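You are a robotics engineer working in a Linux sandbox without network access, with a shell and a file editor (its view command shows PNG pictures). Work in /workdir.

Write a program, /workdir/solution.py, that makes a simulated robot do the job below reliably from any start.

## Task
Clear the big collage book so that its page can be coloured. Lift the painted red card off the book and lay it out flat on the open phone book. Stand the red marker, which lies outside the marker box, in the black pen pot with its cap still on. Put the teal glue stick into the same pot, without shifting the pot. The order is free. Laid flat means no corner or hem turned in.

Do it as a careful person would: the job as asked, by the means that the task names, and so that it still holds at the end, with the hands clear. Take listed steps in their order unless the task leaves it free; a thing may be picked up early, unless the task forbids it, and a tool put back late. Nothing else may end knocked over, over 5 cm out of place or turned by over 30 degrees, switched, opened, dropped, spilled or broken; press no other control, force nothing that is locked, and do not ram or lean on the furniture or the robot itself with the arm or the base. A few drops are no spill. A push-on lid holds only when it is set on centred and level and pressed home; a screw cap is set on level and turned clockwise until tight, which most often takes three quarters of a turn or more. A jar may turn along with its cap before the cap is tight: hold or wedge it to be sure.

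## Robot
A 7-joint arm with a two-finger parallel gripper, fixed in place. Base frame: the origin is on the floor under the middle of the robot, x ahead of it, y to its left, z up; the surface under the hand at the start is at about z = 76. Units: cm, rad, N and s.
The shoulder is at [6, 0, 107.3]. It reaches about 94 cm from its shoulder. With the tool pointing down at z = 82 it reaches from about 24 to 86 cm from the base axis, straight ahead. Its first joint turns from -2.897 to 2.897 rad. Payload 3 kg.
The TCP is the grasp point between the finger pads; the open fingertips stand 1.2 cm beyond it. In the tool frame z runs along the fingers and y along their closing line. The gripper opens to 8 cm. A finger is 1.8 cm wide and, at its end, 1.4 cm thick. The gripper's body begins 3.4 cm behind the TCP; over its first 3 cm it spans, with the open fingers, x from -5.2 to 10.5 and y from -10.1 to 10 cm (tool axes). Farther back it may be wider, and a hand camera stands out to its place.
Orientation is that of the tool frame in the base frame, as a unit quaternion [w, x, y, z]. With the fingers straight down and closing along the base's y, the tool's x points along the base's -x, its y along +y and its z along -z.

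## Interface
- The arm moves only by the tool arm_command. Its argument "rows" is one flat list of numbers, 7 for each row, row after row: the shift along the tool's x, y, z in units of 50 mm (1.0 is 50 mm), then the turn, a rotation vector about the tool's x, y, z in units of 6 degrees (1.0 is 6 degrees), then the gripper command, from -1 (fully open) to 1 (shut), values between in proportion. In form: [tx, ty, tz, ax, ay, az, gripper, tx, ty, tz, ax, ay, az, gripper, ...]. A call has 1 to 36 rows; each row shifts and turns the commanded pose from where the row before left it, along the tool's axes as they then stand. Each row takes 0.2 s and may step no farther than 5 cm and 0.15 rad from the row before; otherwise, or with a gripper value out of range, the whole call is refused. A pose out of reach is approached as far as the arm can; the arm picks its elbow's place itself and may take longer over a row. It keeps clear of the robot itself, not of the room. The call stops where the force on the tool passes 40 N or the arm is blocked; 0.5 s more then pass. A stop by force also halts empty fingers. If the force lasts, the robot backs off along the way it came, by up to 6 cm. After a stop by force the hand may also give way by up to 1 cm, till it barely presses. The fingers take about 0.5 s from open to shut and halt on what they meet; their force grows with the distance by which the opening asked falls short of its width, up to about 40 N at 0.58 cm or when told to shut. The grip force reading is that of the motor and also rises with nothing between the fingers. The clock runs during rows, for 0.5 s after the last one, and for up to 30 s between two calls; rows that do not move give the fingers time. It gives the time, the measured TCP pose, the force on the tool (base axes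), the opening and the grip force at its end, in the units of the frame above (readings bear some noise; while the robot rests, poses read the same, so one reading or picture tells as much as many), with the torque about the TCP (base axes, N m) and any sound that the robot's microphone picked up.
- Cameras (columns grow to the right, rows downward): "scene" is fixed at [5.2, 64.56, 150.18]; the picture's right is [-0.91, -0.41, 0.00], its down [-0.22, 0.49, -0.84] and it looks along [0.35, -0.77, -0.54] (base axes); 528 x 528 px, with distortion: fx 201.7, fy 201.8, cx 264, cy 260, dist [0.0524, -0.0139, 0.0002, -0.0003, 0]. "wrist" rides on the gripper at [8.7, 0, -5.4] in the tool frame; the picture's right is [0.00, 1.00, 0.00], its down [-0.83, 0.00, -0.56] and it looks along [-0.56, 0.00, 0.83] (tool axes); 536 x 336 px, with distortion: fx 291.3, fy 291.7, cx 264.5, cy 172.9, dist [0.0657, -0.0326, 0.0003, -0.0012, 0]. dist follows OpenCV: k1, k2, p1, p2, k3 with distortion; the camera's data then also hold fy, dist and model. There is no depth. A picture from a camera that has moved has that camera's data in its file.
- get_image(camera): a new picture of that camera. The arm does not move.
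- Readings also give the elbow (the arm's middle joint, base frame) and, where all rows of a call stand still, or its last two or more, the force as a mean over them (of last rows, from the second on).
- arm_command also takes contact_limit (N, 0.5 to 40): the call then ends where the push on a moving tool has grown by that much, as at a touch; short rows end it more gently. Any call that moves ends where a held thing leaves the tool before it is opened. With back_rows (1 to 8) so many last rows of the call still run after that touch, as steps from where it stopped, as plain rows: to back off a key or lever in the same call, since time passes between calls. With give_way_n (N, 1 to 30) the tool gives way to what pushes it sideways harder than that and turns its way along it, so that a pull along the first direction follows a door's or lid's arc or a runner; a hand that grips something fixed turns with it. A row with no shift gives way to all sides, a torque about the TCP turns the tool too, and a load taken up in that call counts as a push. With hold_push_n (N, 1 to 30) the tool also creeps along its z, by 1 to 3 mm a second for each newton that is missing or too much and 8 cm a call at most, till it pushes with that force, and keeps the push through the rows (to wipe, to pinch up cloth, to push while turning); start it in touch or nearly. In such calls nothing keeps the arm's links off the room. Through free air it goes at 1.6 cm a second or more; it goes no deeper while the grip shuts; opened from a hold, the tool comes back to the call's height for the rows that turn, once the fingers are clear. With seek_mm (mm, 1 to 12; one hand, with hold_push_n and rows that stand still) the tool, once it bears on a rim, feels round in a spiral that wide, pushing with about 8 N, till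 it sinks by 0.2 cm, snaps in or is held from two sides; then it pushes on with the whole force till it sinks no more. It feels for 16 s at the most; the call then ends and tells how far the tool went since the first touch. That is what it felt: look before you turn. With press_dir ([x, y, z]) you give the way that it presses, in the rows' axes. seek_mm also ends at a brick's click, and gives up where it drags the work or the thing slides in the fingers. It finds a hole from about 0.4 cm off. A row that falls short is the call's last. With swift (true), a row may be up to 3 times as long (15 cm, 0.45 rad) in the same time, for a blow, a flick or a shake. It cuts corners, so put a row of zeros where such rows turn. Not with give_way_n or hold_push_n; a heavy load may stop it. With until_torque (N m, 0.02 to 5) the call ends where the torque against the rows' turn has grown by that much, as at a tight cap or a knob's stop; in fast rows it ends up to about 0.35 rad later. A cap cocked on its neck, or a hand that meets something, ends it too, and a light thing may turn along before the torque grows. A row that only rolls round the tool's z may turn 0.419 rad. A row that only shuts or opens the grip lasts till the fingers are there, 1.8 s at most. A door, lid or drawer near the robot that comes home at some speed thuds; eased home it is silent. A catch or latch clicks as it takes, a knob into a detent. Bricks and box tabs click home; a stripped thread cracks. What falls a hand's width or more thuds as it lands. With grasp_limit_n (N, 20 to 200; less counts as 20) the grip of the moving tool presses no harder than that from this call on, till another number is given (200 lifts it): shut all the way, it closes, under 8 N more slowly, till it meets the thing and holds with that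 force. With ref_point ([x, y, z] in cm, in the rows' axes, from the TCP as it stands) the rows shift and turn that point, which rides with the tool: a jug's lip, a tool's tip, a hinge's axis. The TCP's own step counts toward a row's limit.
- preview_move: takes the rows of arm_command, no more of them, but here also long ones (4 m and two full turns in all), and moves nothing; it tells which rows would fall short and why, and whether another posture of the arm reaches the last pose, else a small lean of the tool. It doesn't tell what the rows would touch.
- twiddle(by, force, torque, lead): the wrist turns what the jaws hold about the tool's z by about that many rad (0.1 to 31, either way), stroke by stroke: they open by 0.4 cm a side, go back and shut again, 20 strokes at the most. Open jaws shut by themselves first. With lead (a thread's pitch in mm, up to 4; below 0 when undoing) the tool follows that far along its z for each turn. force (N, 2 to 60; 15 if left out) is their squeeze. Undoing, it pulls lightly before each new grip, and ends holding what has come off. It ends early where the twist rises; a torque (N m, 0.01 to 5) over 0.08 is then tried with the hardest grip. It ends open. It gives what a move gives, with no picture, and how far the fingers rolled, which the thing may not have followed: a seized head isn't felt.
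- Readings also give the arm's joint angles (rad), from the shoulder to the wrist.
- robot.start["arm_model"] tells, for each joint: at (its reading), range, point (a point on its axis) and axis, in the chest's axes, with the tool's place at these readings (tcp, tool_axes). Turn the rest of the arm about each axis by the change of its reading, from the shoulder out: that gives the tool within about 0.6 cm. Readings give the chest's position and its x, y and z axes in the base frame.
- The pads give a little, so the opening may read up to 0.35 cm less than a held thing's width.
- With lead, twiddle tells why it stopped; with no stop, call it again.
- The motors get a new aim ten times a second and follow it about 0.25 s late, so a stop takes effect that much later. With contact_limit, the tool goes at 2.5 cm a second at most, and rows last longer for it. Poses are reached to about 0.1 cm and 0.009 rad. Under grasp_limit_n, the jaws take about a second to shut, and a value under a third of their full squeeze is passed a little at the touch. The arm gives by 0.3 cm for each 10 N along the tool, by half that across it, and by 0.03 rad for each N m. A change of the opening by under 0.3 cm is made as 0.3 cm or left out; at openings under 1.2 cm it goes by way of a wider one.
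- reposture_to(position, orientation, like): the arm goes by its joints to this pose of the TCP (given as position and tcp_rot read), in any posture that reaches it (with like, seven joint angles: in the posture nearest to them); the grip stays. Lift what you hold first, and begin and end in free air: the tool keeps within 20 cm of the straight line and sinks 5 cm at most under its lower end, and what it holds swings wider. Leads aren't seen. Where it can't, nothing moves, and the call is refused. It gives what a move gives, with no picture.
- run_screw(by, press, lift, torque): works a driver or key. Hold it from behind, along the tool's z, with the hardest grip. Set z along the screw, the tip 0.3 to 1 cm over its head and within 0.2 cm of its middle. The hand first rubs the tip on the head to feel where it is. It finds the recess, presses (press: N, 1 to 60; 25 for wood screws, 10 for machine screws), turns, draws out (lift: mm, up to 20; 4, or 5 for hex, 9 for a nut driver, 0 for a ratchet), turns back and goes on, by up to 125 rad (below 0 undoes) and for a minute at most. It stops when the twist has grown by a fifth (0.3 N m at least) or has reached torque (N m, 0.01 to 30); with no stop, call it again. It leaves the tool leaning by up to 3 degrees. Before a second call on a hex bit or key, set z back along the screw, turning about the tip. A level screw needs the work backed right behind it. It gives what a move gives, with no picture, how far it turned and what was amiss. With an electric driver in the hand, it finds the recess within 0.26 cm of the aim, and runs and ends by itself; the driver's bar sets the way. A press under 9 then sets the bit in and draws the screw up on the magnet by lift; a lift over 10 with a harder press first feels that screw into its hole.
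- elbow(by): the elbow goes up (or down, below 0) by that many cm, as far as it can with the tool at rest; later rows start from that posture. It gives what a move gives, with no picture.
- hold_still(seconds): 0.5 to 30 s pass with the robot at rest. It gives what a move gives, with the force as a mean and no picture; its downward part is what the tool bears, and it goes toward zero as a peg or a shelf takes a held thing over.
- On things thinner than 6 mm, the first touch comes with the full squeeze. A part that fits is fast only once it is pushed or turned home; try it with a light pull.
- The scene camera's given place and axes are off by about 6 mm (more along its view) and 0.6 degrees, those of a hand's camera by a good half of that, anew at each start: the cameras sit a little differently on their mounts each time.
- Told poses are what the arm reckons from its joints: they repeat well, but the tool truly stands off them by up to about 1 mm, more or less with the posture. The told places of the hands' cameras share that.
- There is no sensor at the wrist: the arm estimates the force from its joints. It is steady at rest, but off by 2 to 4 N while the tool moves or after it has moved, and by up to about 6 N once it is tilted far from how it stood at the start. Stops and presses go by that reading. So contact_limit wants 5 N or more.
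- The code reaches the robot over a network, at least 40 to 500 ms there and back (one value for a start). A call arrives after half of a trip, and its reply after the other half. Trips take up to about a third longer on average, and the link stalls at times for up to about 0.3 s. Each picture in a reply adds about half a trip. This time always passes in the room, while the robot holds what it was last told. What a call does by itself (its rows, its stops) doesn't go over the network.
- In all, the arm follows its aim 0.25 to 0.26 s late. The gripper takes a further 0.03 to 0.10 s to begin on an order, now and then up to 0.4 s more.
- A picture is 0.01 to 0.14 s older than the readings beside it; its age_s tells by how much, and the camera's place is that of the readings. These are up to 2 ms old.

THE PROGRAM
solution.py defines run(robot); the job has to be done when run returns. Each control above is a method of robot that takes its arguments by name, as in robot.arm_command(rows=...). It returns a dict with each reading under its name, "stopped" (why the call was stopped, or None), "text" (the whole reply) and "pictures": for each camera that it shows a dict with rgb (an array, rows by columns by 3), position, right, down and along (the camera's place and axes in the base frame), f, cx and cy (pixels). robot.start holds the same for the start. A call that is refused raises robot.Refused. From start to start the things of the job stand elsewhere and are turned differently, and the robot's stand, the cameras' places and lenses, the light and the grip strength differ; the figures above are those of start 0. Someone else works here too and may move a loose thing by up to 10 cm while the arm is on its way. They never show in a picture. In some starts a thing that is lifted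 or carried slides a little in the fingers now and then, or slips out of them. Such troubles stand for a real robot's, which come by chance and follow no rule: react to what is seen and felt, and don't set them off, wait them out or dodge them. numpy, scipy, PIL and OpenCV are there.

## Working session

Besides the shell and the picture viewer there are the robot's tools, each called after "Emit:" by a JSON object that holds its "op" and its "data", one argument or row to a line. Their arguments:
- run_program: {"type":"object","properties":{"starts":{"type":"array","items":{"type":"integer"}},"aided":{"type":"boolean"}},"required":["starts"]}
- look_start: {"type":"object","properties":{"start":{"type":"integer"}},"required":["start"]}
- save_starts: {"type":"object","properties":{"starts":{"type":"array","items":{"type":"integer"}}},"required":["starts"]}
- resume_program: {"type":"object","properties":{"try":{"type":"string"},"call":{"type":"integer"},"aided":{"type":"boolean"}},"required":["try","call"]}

Start 0 reads:
time_s: 0.0
position: [42.65, 4.26, 108.45]
tcp_rot: [0.0, 0.0, 1.0, 0.0]
force: [0.0, 0.0, 0.0]
wrist_torque: [0.0, 0.0, 0.0]
gripper_width: 8.0
grasp_force: 0.1
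joint angles: [0.113, -0.569, 0.002, 2.588, 0.002, 1.122, 0.115]
elbow: [-4.0, -1.11, 138.39]
chest position: [-0.01, 0.0, 107.3]
chest axes: [[1.0, 0.0, 0.0], [0.0, 1.0, 0.0], [0.0, 0.0, 1.0]]
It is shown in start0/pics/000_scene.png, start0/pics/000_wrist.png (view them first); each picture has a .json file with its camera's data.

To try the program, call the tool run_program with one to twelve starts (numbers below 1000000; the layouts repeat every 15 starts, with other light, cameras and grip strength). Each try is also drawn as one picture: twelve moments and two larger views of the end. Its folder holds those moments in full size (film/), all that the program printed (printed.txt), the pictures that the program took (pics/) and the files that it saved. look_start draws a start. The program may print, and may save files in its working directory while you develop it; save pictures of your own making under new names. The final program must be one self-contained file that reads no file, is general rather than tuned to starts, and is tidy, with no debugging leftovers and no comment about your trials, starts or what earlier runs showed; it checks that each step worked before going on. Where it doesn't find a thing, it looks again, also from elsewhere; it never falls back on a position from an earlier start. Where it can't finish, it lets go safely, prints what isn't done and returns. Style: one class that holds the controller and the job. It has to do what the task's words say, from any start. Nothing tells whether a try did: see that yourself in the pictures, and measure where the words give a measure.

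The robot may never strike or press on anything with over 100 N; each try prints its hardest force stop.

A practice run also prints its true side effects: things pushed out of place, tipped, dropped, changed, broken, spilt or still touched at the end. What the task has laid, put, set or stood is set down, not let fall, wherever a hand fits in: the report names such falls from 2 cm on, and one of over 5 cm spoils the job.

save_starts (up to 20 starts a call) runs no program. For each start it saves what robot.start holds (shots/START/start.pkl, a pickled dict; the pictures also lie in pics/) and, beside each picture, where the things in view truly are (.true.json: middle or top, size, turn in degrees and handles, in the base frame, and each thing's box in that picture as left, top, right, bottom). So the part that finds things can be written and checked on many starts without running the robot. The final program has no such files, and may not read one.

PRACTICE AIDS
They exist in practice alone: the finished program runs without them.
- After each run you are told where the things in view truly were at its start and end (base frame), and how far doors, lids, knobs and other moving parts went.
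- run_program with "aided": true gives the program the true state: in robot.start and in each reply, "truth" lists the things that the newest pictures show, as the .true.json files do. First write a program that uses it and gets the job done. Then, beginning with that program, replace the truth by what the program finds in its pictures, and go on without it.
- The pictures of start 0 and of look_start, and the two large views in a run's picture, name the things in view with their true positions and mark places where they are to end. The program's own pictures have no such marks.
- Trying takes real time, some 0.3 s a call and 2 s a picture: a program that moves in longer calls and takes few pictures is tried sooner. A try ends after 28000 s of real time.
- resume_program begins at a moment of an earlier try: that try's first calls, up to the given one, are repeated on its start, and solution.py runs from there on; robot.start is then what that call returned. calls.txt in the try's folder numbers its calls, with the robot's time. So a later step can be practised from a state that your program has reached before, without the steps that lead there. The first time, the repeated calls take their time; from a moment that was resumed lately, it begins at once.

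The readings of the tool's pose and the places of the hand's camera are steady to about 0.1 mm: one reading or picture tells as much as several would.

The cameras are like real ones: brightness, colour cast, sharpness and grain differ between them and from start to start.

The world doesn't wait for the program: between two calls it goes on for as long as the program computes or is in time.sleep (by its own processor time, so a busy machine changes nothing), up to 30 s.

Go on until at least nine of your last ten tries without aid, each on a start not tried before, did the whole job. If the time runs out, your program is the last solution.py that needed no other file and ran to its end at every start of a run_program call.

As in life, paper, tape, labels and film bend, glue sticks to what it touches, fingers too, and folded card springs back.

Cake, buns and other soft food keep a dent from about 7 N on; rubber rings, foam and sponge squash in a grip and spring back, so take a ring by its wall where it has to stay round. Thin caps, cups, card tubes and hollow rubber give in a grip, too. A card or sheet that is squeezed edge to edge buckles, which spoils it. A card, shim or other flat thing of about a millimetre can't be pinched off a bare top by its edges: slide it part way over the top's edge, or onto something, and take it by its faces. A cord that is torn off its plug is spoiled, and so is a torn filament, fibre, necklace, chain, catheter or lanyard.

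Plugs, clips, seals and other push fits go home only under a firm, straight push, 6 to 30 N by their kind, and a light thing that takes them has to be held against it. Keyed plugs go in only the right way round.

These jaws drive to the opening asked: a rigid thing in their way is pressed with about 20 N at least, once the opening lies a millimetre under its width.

```bash
cd /workdir; ls -laR . | head -50; cat start0/pics/*.json; nproc; python3 -c "import cv2,scipy,numpy;print(cv2.__version__,scipy.__version__,numpy.__version__)"
```

```text
.:
total 16
drwxr-xr-x  4 agent agent 4096 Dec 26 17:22 .
drwxr-xr-x 22 root  root  4096 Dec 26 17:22 ..
drwxr-xr-x  2 agent agent 4096 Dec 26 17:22 pics
drwxr-xr-x  3 agent agent 4096 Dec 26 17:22 start0

./pics:
total 8
drwxr-xr-x 2 agent agent 4096 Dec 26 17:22 .
drwxr-xr-x 4 agent agent 4096 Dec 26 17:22 ..

./start0:
total 12
drwxr-xr-x 3 agent agent 4096 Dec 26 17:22 .
drwxr-xr-x 4 agent agent 4096 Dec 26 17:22 ..
drwxr-xr-x 2 agent agent 4096 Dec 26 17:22 pics

./start0/pics:
total 720
drwxr-xr-x 2 agent agent   4096 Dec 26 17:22 .
drwxr-xr-x 3 agent agent   4096 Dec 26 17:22 ..
-rw-r--r-- 1 agent agent    273 Jan  1  1970 000_scene.json
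-rw-r--r-- 1 agent agent 449486 Jan  1  1970 000_scene.png
-rw-r--r-- 1 agent agent    269 Jan  1  1970 000_wrist.json
-rw-r--r-- 1 agent agent 269783 Jan  1  1970 000_wrist.png
{"position": [5.2, 64.56, 150.18], "right": [-0.9116, -0.4112, 0.0], "down": [-0.2227, 0.4938, -0.8406], "along": [0.3456, -0.7662, -0.5417], "f": 201.7, "cx": 264.0, "cy": 260.0, "fy": 201.8, "dist": [0.0524, -0.0139, 0.0002, -0.0003, 0], "model": "radial", "age_s": 0.04}{"position": [34.08, 4.25, 113.76], "right": [0.0006, 1.0, -0.0027], "down": [0.8265, 0.001, 0.563], "along": [0.563, -0.0026, -0.8265], "f": 291.3, "cx": 264.5, "cy": 172.9, "fy": 291.7, "dist": [0.0657, -0.0326, 0.0003, -0.0012, 0], "model": "radial", "age_s": 0.046}2
4.12.0 1.16.1 2.3.5
```

View /workdir/start0/pics/000_scene.png

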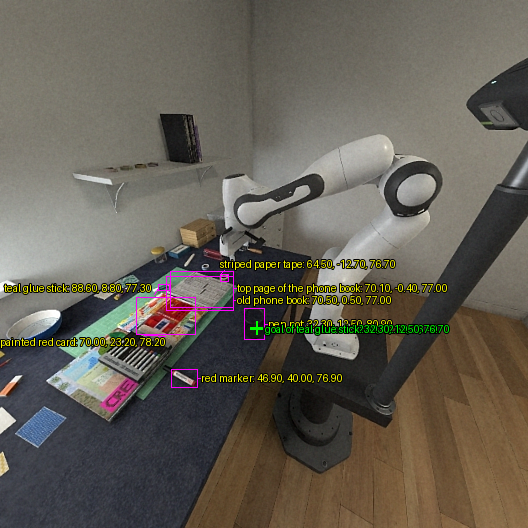

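View /workdir/start0/pics/000_wrist.png

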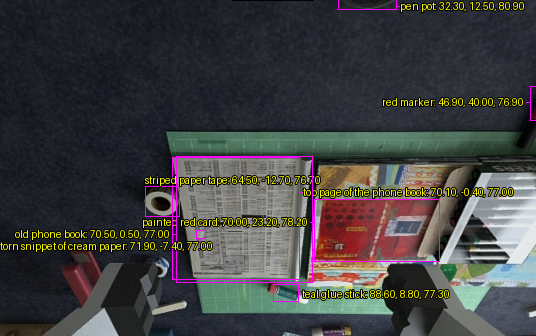

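Emit:
{"op": "save_starts", "data": {
  "starts": [0,1,2,3,4,5,6,7,8,9,10,11,12,13,14]
}}

```text
shots/0: start.pkl, pics/000_scene.true.json, pics/000_wrist.true.json
shots/1: start.pkl, pics/000_scene.true.json, pics/000_wrist.true.json
shots/2: start.pkl, pics/000_scene.true.json, pics/000_wrist.true.json
shots/3: start.pkl, pics/000_scene.true.json, pics/000_wrist.true.json
shots/4: start.pkl, pics/000_scene.true.json, pics/000_wrist.true.json
shots/5: start.pkl, pics/000_scene.true.json, pics/000_wrist.true.json
shots/6: start.pkl, pics/000_scene.true.json, pics/000_wrist.true.json
shots/7: start.pkl, pics/000_scene.true.json, pics/000_wrist.true.json
shots/8: start.pkl, pics/000_scene.true.json, pics/000_wrist.true.json
shots/9: start.pkl, pics/000_scene.true.json, pics/000_wrist.true.json
shots/10: start.pkl, pics/000_scene.true.json, pics/000_wrist.true.json
shots/11: start.pkl, pics/000_scene.true.json, pics/000_wrist.true.json
shots/12: start.pkl, pics/000_scene.true.json, pics/000_wrist.true.json
shots/13: start.pkl, pics/000_scene.true.json, pics/000_wrist.true.json
shots/14: start.pkl, pics/000_scene.true.json, pics/000_wrist.true.json
```

Emit:
{"op": "look_start", "data": {
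  "start": 1
}}

```text
time_s: 0.0
position: [44.75, 20.99, 117.18]
tcp_rot: [-0.001, 0.001, 1.0, 0.0]
force: [0.0, 0.0, 0.0]
wrist_torque: [0.0, 0.0, 0.0]
gripper_width: 8.0
grasp_force: 0.0
joint angles: [0.478, -0.377, 0.016, 2.206, 0.007, 1.314, 0.492]
elbow: [2.41, -1.71, 139.69]
chest position: [-0.01, -0.0, 107.3]
chest axes: [[1.0, -0.0002, 0.0], [0.0002, 1.0, 0.0], [0.0, 0.0, 1.0]]
pictures: runs/002_start1/pics/000_scene.png, runs/002_start1/pics/000_wrist.png
```

```bash
cd /workdir; ls -R shots/0; cat shots/0/pics/*.true.json; python3 -c "
import pickle
s=pickle.load(open('shots/0/start.pkl','rb'))
for k,v in s.items():
    if k=='pictures':
        for c,p in v.items(): print(c,{a:(b if a!='rgb' else b.shape) for a,b in p.items()})
    else: print(k,repr(v))
"
```

```text
shots/0:
pics
start.pkl

shots/0/pics:
000_scene.json
000_scene.png
000_scene.true.json
000_wrist.json
000_wrist.png
000_wrist.true.json
{"time_s": 0.0, "things": [{"name": "painted red card", "centre": [70.0, 23.2, 78.2], "corners": [[77.2, 13.3, 78.1], [77.0, 33.3, 78.1], [62.8, 33.1, 78.1], [63.0, 13.1, 78.1]], "top_z": 78.4, "own_corners": [[62.8, 33.1, 78.1], [63.0, 13.1, 78.1], [77.2, 13.3, 78.1], [77.0, 33.3, 78.1]], "lies_open": 1.0, "box": [136, 297, 195, 334]}, {"name": "open phone book", "top": [70.1, -0.4, 77.0], "size": [17.6, 26.0], "yaw": -90.0}, {"name": "red marker", "centre": [46.9, 40.0, 76.9], "size": [1.5, 1.5, 12.9], "yaw": -87.0, "tilt": 89, "foot_top_z": [75.8, 78.1], "box": [171, 369, 197, 387]}, {"name": "pot", "top": [32.3, 12.5, 76.4], "size": [5.5, 5.5], "yaw": -88.0}, {"name": "teal glue stick", "centre": [88.6, 8.8, 77.3], "size": [2.0, 2.0, 6.2], "yaw": 153.0, "tilt": 90, "foot_top_z": [76.1, 78.4], "box": [158, 284, 169, 290]}, {"name": "pen pot", "centre":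 [32.3, 12.5, 80.9], "size": [8.0, 8.0, 9.8], "yaw": -88.0, "tilt": 0, "foot_top_z": [76.0, 85.8], "box": [244, 308, 264, 339]}, {"name": "top page of the phone book", "centre": [70.1, -0.4, 77.0], "corners": [[83.8, -9.9, 77.0], [84.1, 8.7, 77.0], [56.4, 9.1, 77.0], [56.1, -9.6, 77.0]], "top_z": 77.1, "own_corners": [[56.4, 9.1, 77.0], [56.1, -9.6, 77.0], [83.8, -9.9, 77.0], [84.1, 8.7, 77.0]], "lies_open": 1.0, "box": [170, 271, 233, 307]}, {"name": "striped paper tape", "centre": [64.5, -12.7, 76.7], "size": [5.0, 5.0, 1.5], "yaw": -90.0, "tilt": 0, "foot_top_z": [76.0, 77.5], "box": [220, 274, 228, 281]}, {"name": "old phone book", "centre": [70.5, 0.5, 77.0], "size": [20.8, 28.9, 1.4], "yaw": -90.0, "tilt": 0, "foot_top_z": [76.3, 77.7], "box": [166, 276, 233, 310]}, {"name": "torn snippet of cream paper", "centre": [71.9, -7.4, 77.0], "corners": [[72.9, -7.0, 77.0], [71.2, -6.6, 77.0], [71.0, -7.7, 77.0], [72.6, -8.1, 77.0]], "top_z": 77.0, "own_corners": [[71.2, -6.6, 77.0], [71.0, -7.7, 77.0], [72.6, -8.1, 77.0], [72.9, -7.0, 77.0]], "lies_open": 1.0}]}{"time_s": 0.0, "things": [{"name": "painted red card", "centre": [70.0, 23.2, 78.2], "corners": [[77.2, 13.3, 78.1], [77.0, 33.3, 78.1], [62.8, 33.1, 78.1], [63.0, 13.1, 78.1]], "top_z": 78.4, "own_corners": [[62.8, 33.1, 78.1], [63.0, 13.1, 78.1], [77.2, 13.3, 78.1], [77.0, 33.3, 78.1]], "lies_open": 1.0, "box": [314, 199, 439, 261]}, {"name": "open phone book", "top": [70.1, -0.4, 77.0], "size": [17.6, 26.0], "yaw": -90.0}, {"name": "red marker", "centre": [46.9, 40.0, 76.9], "size": [1.5, 1.5, 12.9], "yaw": -87.0, "tilt": 89, "foot_top_z": [75.8, 78.1], "box": [530, 86, 546, 120]}, {"name": "pot", "top": [32.3, 12.5, 76.4], "size": [5.5, 5.5], "yaw": -88.0}, {"name": "teal glue stick", "centre": [88.6, 8.8, 77.3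], "size": [2.0, 2.0, 6.2], "yaw": 153.0, "tilt": 90, "foot_top_z": [76.1, 78.4], "box": [273, 284, 298, 301]}, {"name": "pen pot", "centre": [32.3, 12.5, 80.9], "size": [8.0, 8.0, 9.8], "yaw": -88.0, "tilt": 0, "foot_top_z": [76.0, 85.8], "box": [338, -1, 396, 9]}, {"name": "top page of the phone book", "centre": [70.1, -0.4, 77.0], "corners": [[83.8, -9.9, 77.0], [84.1, 8.7, 77.0], [56.4, 9.1, 77.0], [56.1, -9.6, 77.0]], "top_z": 77.1, "own_corners": [[56.4, 9.1, 77.0], [56.1, -9.6, 77.0], [83.8, -9.9, 77.0], [84.1, 8.7, 77.0]], "lies_open": 1.0, "box": [172, 157, 299, 279]}, {"name": "striped paper tape", "centre": [64.5, -12.7, 76.7], "size": [5.0, 5.0, 1.5], "yaw": -90.0, "tilt": 0, "foot_top_z": [76.0, 77.5], "box": [145, 186, 179, 216]}, {"name": "old phone book", "centre": [70.5, 0.5, 77.0], "size": [20.8, 28.9, 1.4], "yaw": -90.0, "tilt": 0, "foot_top_z": [76.3, 77.7], "box": [176, 156, 312, 282]}, {"name": "torn snippet of cream paper", "centre": [71.9, -7.4, 77.0], "corners": [[72.9, -7.0, 77.0], [71.2, -6.6, 77.0], [71.0, -7.7, 77.0], [72.6, -8.1, 77.0]], "top_z": 77.0, "own_corners": [[71.2, -6.6, 77.0], [71.0, -7.7, 77.0], [72.6, -8.1, 77.0], [72.9, -7.0, 77.0]], "lies_open": 1.0, "box": [196, 230, 205, 238]}]}stopped None
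text 'time_s: 0.0\nposition: [42.65, 4.26, 108.45]\ntcp_rot: [0.0, 0.0, 1.0, 0.0]\nforce: [0.0, 0.0, 0.0]\nwrist_torque: [0.0, 0.0, 0.0]\ngripper_width: 8.0\ngrasp_force: 0.1\njoint angles: [0.113, -0.569, 0.002, 2.588, 0.002, 1.122, 0.115]\nelbow: [-4.0, -1.11, 138.39]\nchest position: [-0.01, 0.0, 107.3]\nchest axes: [[1.0, 0.0, 0.0], [0.0, 1.0, 0.0], [0.0, 0.0, 1.0]]'
time_s 0.0
position [42.65, 4.26, 108.45]
tcp_rot [0.0, 0.0, 1.0, 0.0]
force [0.0, 0.0, 0.0]
wrist_torque [0.0, 0.0, 0.0]
gripper_width 8.0
grasp_force 0.1
joint angles [0.113, -0.569, 0.002, 2.588, 0.002, 1.122, 0.115]
elbow [-4.0, -1.11, 138.39]
chest position [-0.01, 0.0, 107.3]
chest axes [[1.0, 0.0, 0.0], [0.0, 1.0, 0.0], [0.0, 0.0, 1.0]]
scene {'position': array([  5.2 ,  64.56, 150.18]), 'right': array([-0.9116, -0.4112,  0.    ]), 'down': array([-0.2227,  0.4938, -0.8406]), 'along': array([ 0.3456, -0.7662, -0.5417]), 'f': 201.7, 'cx': 264.0, 'cy': 260.0, 'fy': 201.8, 'dist': array([ 0.0524, -0.0139,  0.0002, -0.0003,  0.    ]), 'model': 'radial', 'age_s': 0.04, 'rgb': (528, 528, 3)}
wrist {'position': array([ 34.08,   4.25, 113.76]), 'right': array([ 6.0e-04,  1.0e+00, -2.7e-03]), 'down': array([0.8265, 0.001 , 0.563 ]), 'along': array([ 0.563 , -0.0026, -0.8265]), 'f': 291.3, 'cx': 264.5, 'cy': 172.9, 'fy': 291.7, 'dist': array([ 0.0657, -0.0326,  0.0003, -0.0012,  0.    ]), 'model': 'radial', 'age_s': 0.046, 'rgb': (336, 536, 3)}
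arm_model {'at': [0.11327, -0.5695, 0.00227, 2.5885, 0.0014, 1.12207, 0.11519], 'range': [[-2.86234, 2.86234], [-1.72788, 1.72788], [-2.86234, 2.86234], [0.10472, 3.03687], [-2.86234, 2.86234], [-0.57596, 3.12414], [-3.64774, 2.07694]], 'point': [[6.0, 0.0, 0.0], [6.0, 0.0, 0.0], [-10.93, -1.93, 26.61], [-4.03, -1.12, 31.06], [33.9, 3.26, 21.85], [33.9, 3.26, 21.85], [42.65, 4.27, 11.16]], 'axis': [[0.0, 0.0, 1.0], [-0.1131, 0.9936, 0.0], [-0.5357, -0.061, 0.8422], [-0.115, 0.9934, -0.0013], [0.8953, 0.1031, -0.4334], [-0.1145, 0.9934, -0.0001], [0.0005, 0.0, -1.0]], 'slides': [False, False, False, False, False, False, False], 'tcp': [42.65, 4.27, 1.16], 'tool_axes': [[-1.0, 0.0005, -0.0005], [0.0005, 1.0, 0.0], [0.0005, 0.0, -1.0]]}
```

View /workdir/runs/002_start1/pics/000_scene.png

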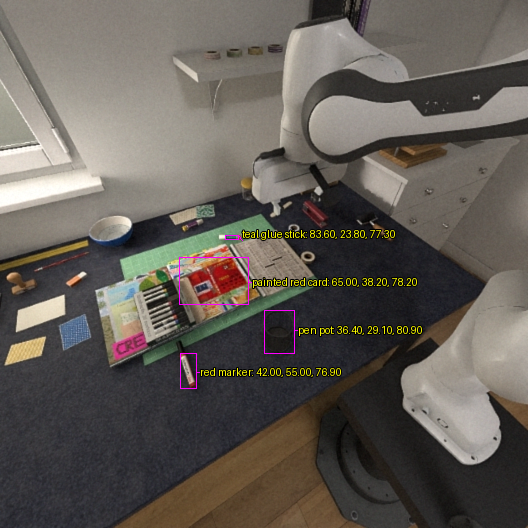

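View /workdir/runs/002_start1/pics/000_wrist.png

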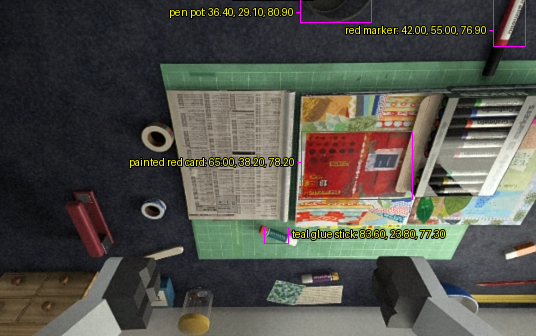

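```bash
cd /workdir; mkdir -p dev; cat > dev/tab.py <<'E'
import json,pickle,numpy as np,cv2
for i in range(15):
    T={}
    for c in('scene','wrist'):
        for t in json.load(open(f'shots/{i}/pics/000_{c}.true.json'))['things']: T[t['name']]=t
    s=pickle.load(open(f'shots/{i}/start.pkl','rb'))
    print('---',i,s['position'],s['tcp_rot'],s['pictures']['scene']['position'],s['pictures']['scene']['f'],s['pictures']['wrist']['f'],s['pictures']['wrist']['rgb'].shape,s['pictures']['scene']['rgb'].shape)
    for n,t in T.items():
        print('  ',n,t.get('centre',t.get('top')),t.get('yaw',''),t.get('size',''),t.get('corners','') if 'card' in n else '',t.get('top_z',''))
ims=[cv2.imread(f'shots/{i}/pics/000_wrist.png') for i in range(15)]
ims=[cv2.resize(a,(536,336)) for a in ims]
cv2.imwrite('dev/w.png',np.vstack([np.hstack(ims[r*3:r*3+3]) for r in range(5)]))
ims=[cv2.imread(f'shots/{i}/pics/000_scene.png') for i in range(15)]
ims=[cv2.resize(a,(400,400)) for a in ims]
cv2.imwrite('dev/s.png',np.vstack([np.hstack(ims[r*5:r*5+5]) for r in range(3)]))
E
python3 dev/tab.py
```

```text
--- 0 [42.65, 4.26, 108.45] [0.0, 0.0, 1.0, 0.0] [  5.2   64.56 150.18] 201.7 291.3 (336, 536, 3) (528, 528, 3)
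   painted red card [70.0, 23.2, 78.2]   [[77.2, 13.3, 78.1], [77.0, 33.3, 78.1], [62.8, 33.1, 78.1], [63.0, 13.1, 78.1]] 78.4
   open phone book [70.1, -0.4, 77.0] -90.0 [17.6, 26.0]  
   red marker [46.9, 40.0, 76.9] -87.0 [1.5, 1.5, 12.9]  
   pot [32.3, 12.5, 76.4] -88.0 [5.5, 5.5]  
   teal glue stick [88.6, 8.8, 77.3] 153.0 [2.0, 2.0, 6.2]  
   pen pot [32.3, 12.5, 80.9] -88.0 [8.0, 8.0, 9.8]  
   top page of the phone book [70.1, -0.4, 77.0]    77.1
   striped paper tape [64.5, -12.7, 76.7] -90.0 [5.0, 5.0, 1.5]  
   old phone book [70.5, 0.5, 77.0] -90.0 [20.8, 28.9, 1.4]  
   torn snippet of cream paper [71.9, -7.4, 77.0]    77.0
--- 1 [44.75, 20.99, 117.18] [-0.001, 0.001, 1.0, 0.0] [  5.35  49.81 150.07] 266.6 291.3 (336, 536, 3) (528, 528, 3)
   painted red card [65.0, 38.2, 78.2]   [[72.2, 28.3, 78.1], [72.0, 48.2, 78.1], [57.9, 48.1, 78.1], [58.0, 28.1, 78.1]] 78.4
   open phone book [65.1, 14.6, 77.0] -90.0 [17.6, 26.0]  
   red marker [42.0, 55.0, 76.9] -87.0 [1.5, 1.5, 12.9]  
   teal glue stick [83.6, 23.8, 77.3] 153.0 [2.0, 2.0, 6.2]  
   pen pot [36.4, 29.1, 80.9] -146.0 [8.0, 8.0, 9.8]  
--- 2 [41.87, 24.52, 108.28] [0.0, -0.002, 1.0, 0.002] [  5.37  49.89 134.06] 229.6 291.3 (336, 536, 3) (528, 528, 3)
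   painted red card [65.0, 33.2, 78.2]   [[72.2, 23.3, 78.1], [72.0, 43.3, 78.1], [57.8, 43.1, 78.1], [58.0, 23.1, 78.1]] 78.4
   open phone book [65.1, 9.6, 77.0] -90.0 [17.6, 26.0]  
   red marker [41.9, 50.0, 76.9] -87.0 [1.5, 1.5, 12.9]  
   teal glue stick [83.6, 18.8, 77.3] 153.0 [2.0, 2.0, 6.2]  
   pen pot [27.3, 40.0, 80.9] -16.0 [8.0, 8.0, 9.8]  
   cap of the green marker [52.6, 45.9, 79.0] -179.0 [1.6, 1.6, 4.2]  
   cap of the blue marker [54.4, 46.0, 79.0] 0.0 [1.6, 1.6, 4.2]  
   cap of the orange marker [56.2, 46.0, 79.0] 1.0 [1.6, 1.6, 4.2]  
   tuck flap of the marker box [61.0, 41.2, 78.8]    
   cap of the purple marker [58.2, 46.0, 79.0] -179.0 [1.6, 1.6, 4.2]  
   quilt page of the glue book [65.7, 33.7, 78.1]    
   second page of the glue book [65.7, 33.7, 78.0]    
   third page of the glue book [65.7, 33.7, 77.9]    
   lid of the marker box [61.0, 42.9, 78.4]    
   cap of the brown marker [60.0, 46.1, 79.0] 0.0 [1.6, 1.6, 4.2]  
   big glue book [66.3, 33.7, 77.1] -90.0 [23.6, 29.9, 1.5]  
--- 3 [40.05, 9.07, 114.82] [0.0, 0.0, 1.0, 0.0] [ 22.08 -64.5  150.21] 263.5 291.3 (336, 536, 3) (528, 528, 3)
   painted red card [65.0, 33.2, 78.2]   [[72.2, 23.3, 78.1], [72.0, 43.2, 78.1], [57.9, 43.1, 78.1], [58.0, 23.1, 78.1]] 78.4
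   open phone book [65.1, 9.6, 77.0] -90.0 [17.6, 26.0]  
   red marker [42.0, 50.0, 76.9] -87.0 [1.5, 1.5, 12.9]  
   teal glue stick [83.6, 18.8, 77.3] 153.0 [2.0, 2.0, 6.2]  
   pen pot [31.1, 18.4, 80.9] 54.0 [8.0, 8.0, 9.8]  
   striped paper tape [59.5, -2.7, 76.7] -90.0 [5.0, 5.0, 1.5]  
--- 4 [27.96, 48.49, 114.05] [0.0, 0.0, 1.0, 0.0] [ 39.91  64.73 133.99] 190.0 291.3 (336, 536, 3) (528, 528, 3)
   painted red card [65.0, 48.2, 78.2]   [[72.2, 38.3, 78.1], [72.0, 58.3, 78.1], [57.8, 58.1, 78.1], [58.0, 38.1, 78.1]] 78.4
   open phone book [65.1, 24.6, 77.0] -90.0 [17.6, 26.0]  
   red marker [41.9, 65.0, 76.9] -87.0 [1.5, 1.5, 12.9]  
   pot [28.1, 29.7, 76.4] 25.0 [5.5, 5.5]  
   teal glue stick [83.6, 33.8, 77.3] 153.0 [2.0, 2.0, 6.2]  
   pen pot [28.1, 29.7, 80.9] 25.0 [8.0, 8.0, 9.8]  
   cap of the green marker [52.6, 60.9, 79.0] -179.0 [1.6, 1.6, 4.2]  
--- 5 [40.24, 31.75, 110.01] [0.0, 0.001, 1.0, 0.001] [ 22.35  64.8  134.07] 240.2 291.3 (336, 536, 3) (528, 528, 3)
   painted red card [65.0, 38.2, 78.2]   [[72.2, 28.3, 78.1], [72.0, 48.2, 78.1], [57.9, 48.1, 78.1], [58.0, 28.1, 78.1]] 78.4
   open phone book [65.1, 14.6, 77.0] -90.0 [17.6, 26.0]  
   red marker [42.0, 55.0, 76.9] -87.0 [1.5, 1.5, 12.9]  
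   pot [36.9, 39.6, 76.4] -145.0 [5.5, 5.5]  
   teal glue stick [83.6, 23.8, 77.3] 153.0 [2.0, 2.0, 6.2]  
   pen pot [36.9, 39.6, 80.9] -145.0 [8.0, 8.0, 9.8]  
   cap of the green marker [52.6, 50.9, 79.0] -179.0 [1.6, 1.6, 4.2]  
   cap of the blue marker [54.4, 51.0, 79.0] 0.0 [1.6, 1.6, 4.2]  
   cap of the orange marker [56.2, 51.0, 79.0] 1.0 [1.6, 1.6, 4.2]  
   tuck flap of the marker box [61.0, 46.2, 78.8]    
   cap of the purple marker [58.2, 51.0, 79.0] -179.0 [1.6, 1.6, 4.2]  
   cap of the red marker [47.1, 55.0, 77.1] -87.0 [1.6, 1.6, 4.2]  
   lid of the marker box [61.0, 47.9, 78.4]    
   cap of the brown marker [60.0, 51.1, 79.0] 0.0 [1.6, 1.6, 4.2]  
   quilt page of the glue book [65.7, 38.7, 78.1]    
   second page of the glue book [65.7, 38.7, 78.0]    
--- 6 [33.86, 36.4, 107.74] [-0.001, 0.002, 1.0, 0.0] [  5.19 -49.49 150.28] 206.5 291.3 (336, 536, 3) (528, 528, 3)
   painted red card [65.0, 38.2, 78.2]   [[72.2, 28.3, 78.1], [72.0, 48.2, 78.1], [57.9, 48.1, 78.1], [58.0, 28.1, 78.1]] 78.4
   open phone book [65.1, 14.6, 77.0] -90.0 [17.6, 26.0]  
   red marker [42.0, 55.0, 76.9] -87.0 [1.5, 1.5, 12.9]  
   pot [35.4, 17.7, 76.4] 119.0 [5.5, 5.5]  
   teal glue stick [83.6, 23.8, 77.3] 153.0 [2.0, 2.0, 6.2]  
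   pen pot [35.4, 17.7, 80.9] 119.0 [8.0, 8.0, 9.8]  
   cap of the green marker [52.6, 50.9, 79.0] -179.0 [1.6, 1.6, 4.2]  
   cap of the blue marker [54.4, 51.0, 79.0] 0.0 [1.6, 1.6, 4.2]  
   cap of the red marker [47.1, 55.0, 77.1] -87.0 [1.6, 1.6, 4.2]  
   cap of the orange marker [56.2, 51.0, 79.0] 1.0 [1.6, 1.6, 4.2]  
   green marker [52.5, 56.0, 78.9] -179.0 [1.5, 1.5, 12.9]  
   cap of the purple marker [58.2, 51.0, 79.0] -179.0 [1.6, 1.6, 4.2]  
   tuck flap of the marker box [61.0, 46.2, 78.8]    
   blue marker [54.3, 56.1, 79.0] 0.0 [1.5, 1.5, 12.9]  
   cap of the brown marker [60.0, 51.1, 79.0] 0.0 [1.6, 1.6, 4.2]  
   lid of the marker box [61.0, 47.9, 78.4]    
--- 7 [34.28, 27.47, 117.83] [-0.001, 0.0, 1.0, 0.0] [  5.24  64.61 134.14] 220.7 291.3 (336, 536, 3) (528, 528, 3)
   painted red card [65.0, 38.2, 78.2]   [[72.2, 28.3, 78.1], [72.0, 48.2, 78.1], [57.9, 48.1, 78.1], [58.0, 28.1, 78.1]] 78.4
   open phone book [65.1, 14.6, 77.0] -90.0 [17.6, 26.0]  
   red marker [42.0, 55.0, 76.9] -87.0 [1.5, 1.5, 12.9]  
   pot [38.2, 45.7, 76.4] 68.0 [5.5, 5.5]  
   teal glue stick [83.6, 23.8, 77.3] 153.0 [2.0, 2.0, 6.2]  
   pen pot [38.2, 45.7, 80.9] 68.0 [8.0, 8.0, 9.8]  
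--- 8 [40.5, -10.14, 113.65] [0.0, 0.0, 1.0, 0.0] [ 22.2   64.66 150.07] 242.6 291.3 (336, 536, 3) (528, 528, 3)
   painted red card [65.0, 38.2, 78.2]   [[72.2, 28.3, 78.1], [72.0, 48.3, 78.1], [57.8, 48.1, 78.1], [58.0, 28.1, 78.1]] 78.4
   open phone book [65.1, 14.6, 77.0] -90.0 [17.6, 26.0]  
   red marker [41.9, 55.0, 76.9] -87.0 [1.5, 1.5, 12.9]  
   pot [41.1, 17.2, 76.4] -61.0 [5.5, 5.5]  
   teal glue stick [83.6, 23.8, 77.3] 153.0 [2.0, 2.0, 6.2]  
   pen pot [41.1, 17.2, 80.9] -61.0 [8.0, 8.0, 9.8]  
   striped paper tape [59.5, 2.3, 76.7] -90.0 [5.0, 5.0, 1.5]  
--- 9 [40.1, 34.69, 111.22] [0.0, 0.0, 1.0, 0.0] [  5.26  49.74 134.04] 200.3 291.3 (336, 536, 3) (528, 528, 3)
   painted red card [65.0, 38.2, 78.2]   [[72.2, 28.3, 78.1], [72.0, 48.3, 78.1], [57.8, 48.1, 78.1], [58.0, 28.1, 78.1]] 78.4
   open phone book [65.1, 14.6, 77.0] -90.0 [17.6, 26.0]  
   red marker [41.9, 55.0, 76.9] -87.0 [1.5, 1.5, 12.9]  
   pot [41.1, 26.5, 76.4] -83.0 [5.5, 5.5]  
   teal glue stick [83.6, 23.8, 77.3] 153.0 [2.0, 2.0, 6.2]  
   pen pot [41.1, 26.5, 80.9] -83.0 [8.0, 8.0, 9.8]  
   cap of the green marker [52.6, 50.9, 79.0] -179.0 [1.6, 1.6, 4.2]  
   cap of the blue marker [54.4, 51.0, 79.0] 0.0 [1.6, 1.6, 4.2]  
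   cap of the orange marker [56.2, 51.0, 79.0] 1.0 [1.6, 1.6, 4.2]  
   cap of the purple marker [58.2, 51.0, 79.0] -179.0 [1.6, 1.6, 4.2]  
   tuck flap of the marker box [61.0, 46.2, 78.8]    
   cap of the red marker [47.0, 55.0, 77.1] -87.0 [1.6, 1.6, 4.2]  
   cap of the brown marker [60.0, 51.1, 79.0] 0.0 [1.6, 1.6, 4.2]  
   lid of the marker box [61.0, 47.9, 78.4]    
   green marker [52.5, 56.0, 78.9] -179.0 [1.5, 1.5, 12.9]  
   blue marker [54.3, 56.1, 79.0] 0.0 [1.5, 1.5, 12.9]  
--- 10 [42.62, 35.25, 108.82] [0.0, 0.0, 1.0, 0.0] [  5.33  49.84 134.05] 213.9 291.3 (336, 536, 3) (528, 528, 3)
   painted red card [65.0, 38.2, 78.2]   [[72.2, 28.3, 78.1], [72.0, 48.2, 78.1], [57.9, 48.1, 78.1], [58.0, 28.1, 78.1]] 78.4
   open phone book [65.1, 14.6, 77.0] -90.0 [17.6, 26.0]  
   red marker [42.0, 55.0, 76.9] -87.0 [1.5, 1.5, 12.9]  
   pot [35.3, 18.2, 76.4] 5.0 [5.5, 5.5]  
   teal glue stick [83.6, 23.8, 77.3] 153.0 [2.0, 2.0, 6.2]  
   pen pot [35.3, 18.2, 80.9] 5.0 [8.0, 8.0, 9.8]  
   cap of the green marker [52.6, 50.9, 79.0] -179.0 [1.6, 1.6, 4.2]  
   cap of the blue marker [54.4, 51.0, 79.0] 0.0 [1.6, 1.6, 4.2]  
   cap of the orange marker [56.2, 51.0, 79.0] 1.0 [1.6, 1.6, 4.2]  
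   tuck flap of the marker box [61.0, 46.2, 78.8]    
   cap of the purple marker [58.2, 51.0, 79.0] -179.0 [1.6, 1.6, 4.2]  
   cap of the brown marker [60.0, 51.1, 79.0] 0.0 [1.6, 1.6, 4.2]  
   cap of the red marker [47.1, 55.0, 77.1] -87.0 [1.6, 1.6, 4.2]  
   lid of the marker box [61.0, 47.9, 78.4]    
   green marker [52.5, 56.0, 78.9] -179.0 [1.5, 1.5, 12.9]  
   cap of the pink marker [61.8, 51.1, 79.0] 1.0 [1.6, 1.6, 4.2]  
--- 11 [36.17, 26.17, 110.0] [0.001, -0.001, 1.0, 0.0] [ 40.    64.78 149.96] 222.5 291.3 (336, 536, 3) (528, 528, 3)
   painted red card [65.0, 38.2, 78.2]   [[72.2, 28.3, 78.1], [72.0, 48.2, 78.1], [57.9, 48.1, 78.1], [58.0, 28.1, 78.1]] 78.4
   open phone book [65.1, 14.6, 77.0] -90.0 [17.6, 26.0]  
   red marker [42.0, 55.0, 76.9] -87.0 [1.5, 1.5, 12.9]  
   pot [39.7, 47.5, 76.4] -80.0 [5.5, 5.5]  
   teal glue stick [83.6, 23.8, 77.3] 153.0 [2.0, 2.0, 6.2]  
   pen pot [39.7, 47.5, 80.9] -80.0 [8.0, 8.0, 9.8]  
   cap of the green marker [52.6, 50.9, 79.0] -179.0 [1.6, 1.6, 4.2]  
   cap of the blue marker [54.4, 51.0, 79.0] 0.0 [1.6, 1.6, 4.2]  
   cap of the orange marker [56.2, 51.0, 79.0] 1.0 [1.6, 1.6, 4.2]  
   tuck flap of the marker box [61.0, 46.2, 78.8]    
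--- 12 [39.77, -6.57, 108.28] [0.0, 0.0, 1.0, 0.0] [  5.3   49.8  150.04] 266.7 291.3 (336, 536, 3) (528, 528, 3)
   painted red card [70.0, 33.2, 78.2]   [[77.2, 23.3, 78.1], [77.0, 43.2, 78.1], [62.9, 43.1, 78.1], [63.0, 23.1, 78.1]] 78.4
   open phone book [70.1, 9.6, 77.0] -90.0 [17.6, 26.0]  
   red marker [47.0, 50.0, 76.9] -87.0 [1.5, 1.5, 12.9]  
   pot [45.8, 15.8, 76.4] 27.0 [5.5, 5.5]  
   teal glue stick [88.6, 18.8, 77.3] 153.0 [2.0, 2.0, 6.2]  
   pen pot [45.8, 15.8, 80.9] 27.0 [8.0, 8.0, 9.8]  
   striped paper tape [64.5, -2.7, 76.7] -90.0 [5.0, 5.0, 1.5]  
--- 13 [23.45, 47.08, 117.57] [0.0, 0.001, 1.0, 0.0] [ 39.92  64.8  149.96] 252.0 291.3 (336, 536, 3) (528, 528, 3)
   painted red card [65.0, 38.2, 78.2]   [[72.2, 28.3, 78.1], [72.0, 48.2, 78.1], [57.9, 48.1, 78.1], [58.0, 28.1, 78.1]] 78.4
   open phone book [65.1, 14.6, 77.0] -90.0 [17.6, 26.0]  
   red marker [42.0, 55.0, 76.9] -87.0 [1.5, 1.5, 12.9]  
   pot [30.3, 19.2, 76.4] 54.0 [5.5, 5.5]  
   teal glue stick [83.6, 23.8, 77.3] 153.0 [2.0, 2.0, 6.2]  
   pen pot [30.3, 19.2, 80.9] 54.0 [8.0, 8.0, 9.8]  
--- 14 [37.13, -9.15, 111.22] [0.0, 0.001, 1.0, 0.0] [ 22.23  49.72 134.04] 187.2 291.3 (336, 536, 3) (528, 528, 3)
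   painted red card [65.0, 43.2, 78.2]   [[72.2, 33.3, 78.1], [72.0, 53.3, 78.1], [57.8, 53.1, 78.1], [58.0, 33.1, 78.1]] 78.4
   open phone book [65.1, 19.6, 77.0] -90.0 [17.6, 26.0]  
   red marker [41.9, 60.0, 76.9] -87.0 [1.5, 1.5, 12.9]  
   pot [39.7, 27.4, 76.4] -144.0 [5.5, 5.5]  
   teal glue stick [83.6, 28.8, 77.3] 153.0 [2.0, 2.0, 6.2]  
   pen pot [39.7, 27.4, 80.9] -144.0 [8.0, 8.0, 9.8]  
   rubber brayer [59.4, -28.0, 77.2] -90.0 [9.1, 15.7, 2.5]  
   striped paper tape [59.5, 7.3, 76.7] -90.0 [5.0, 5.0, 1.5]  
```

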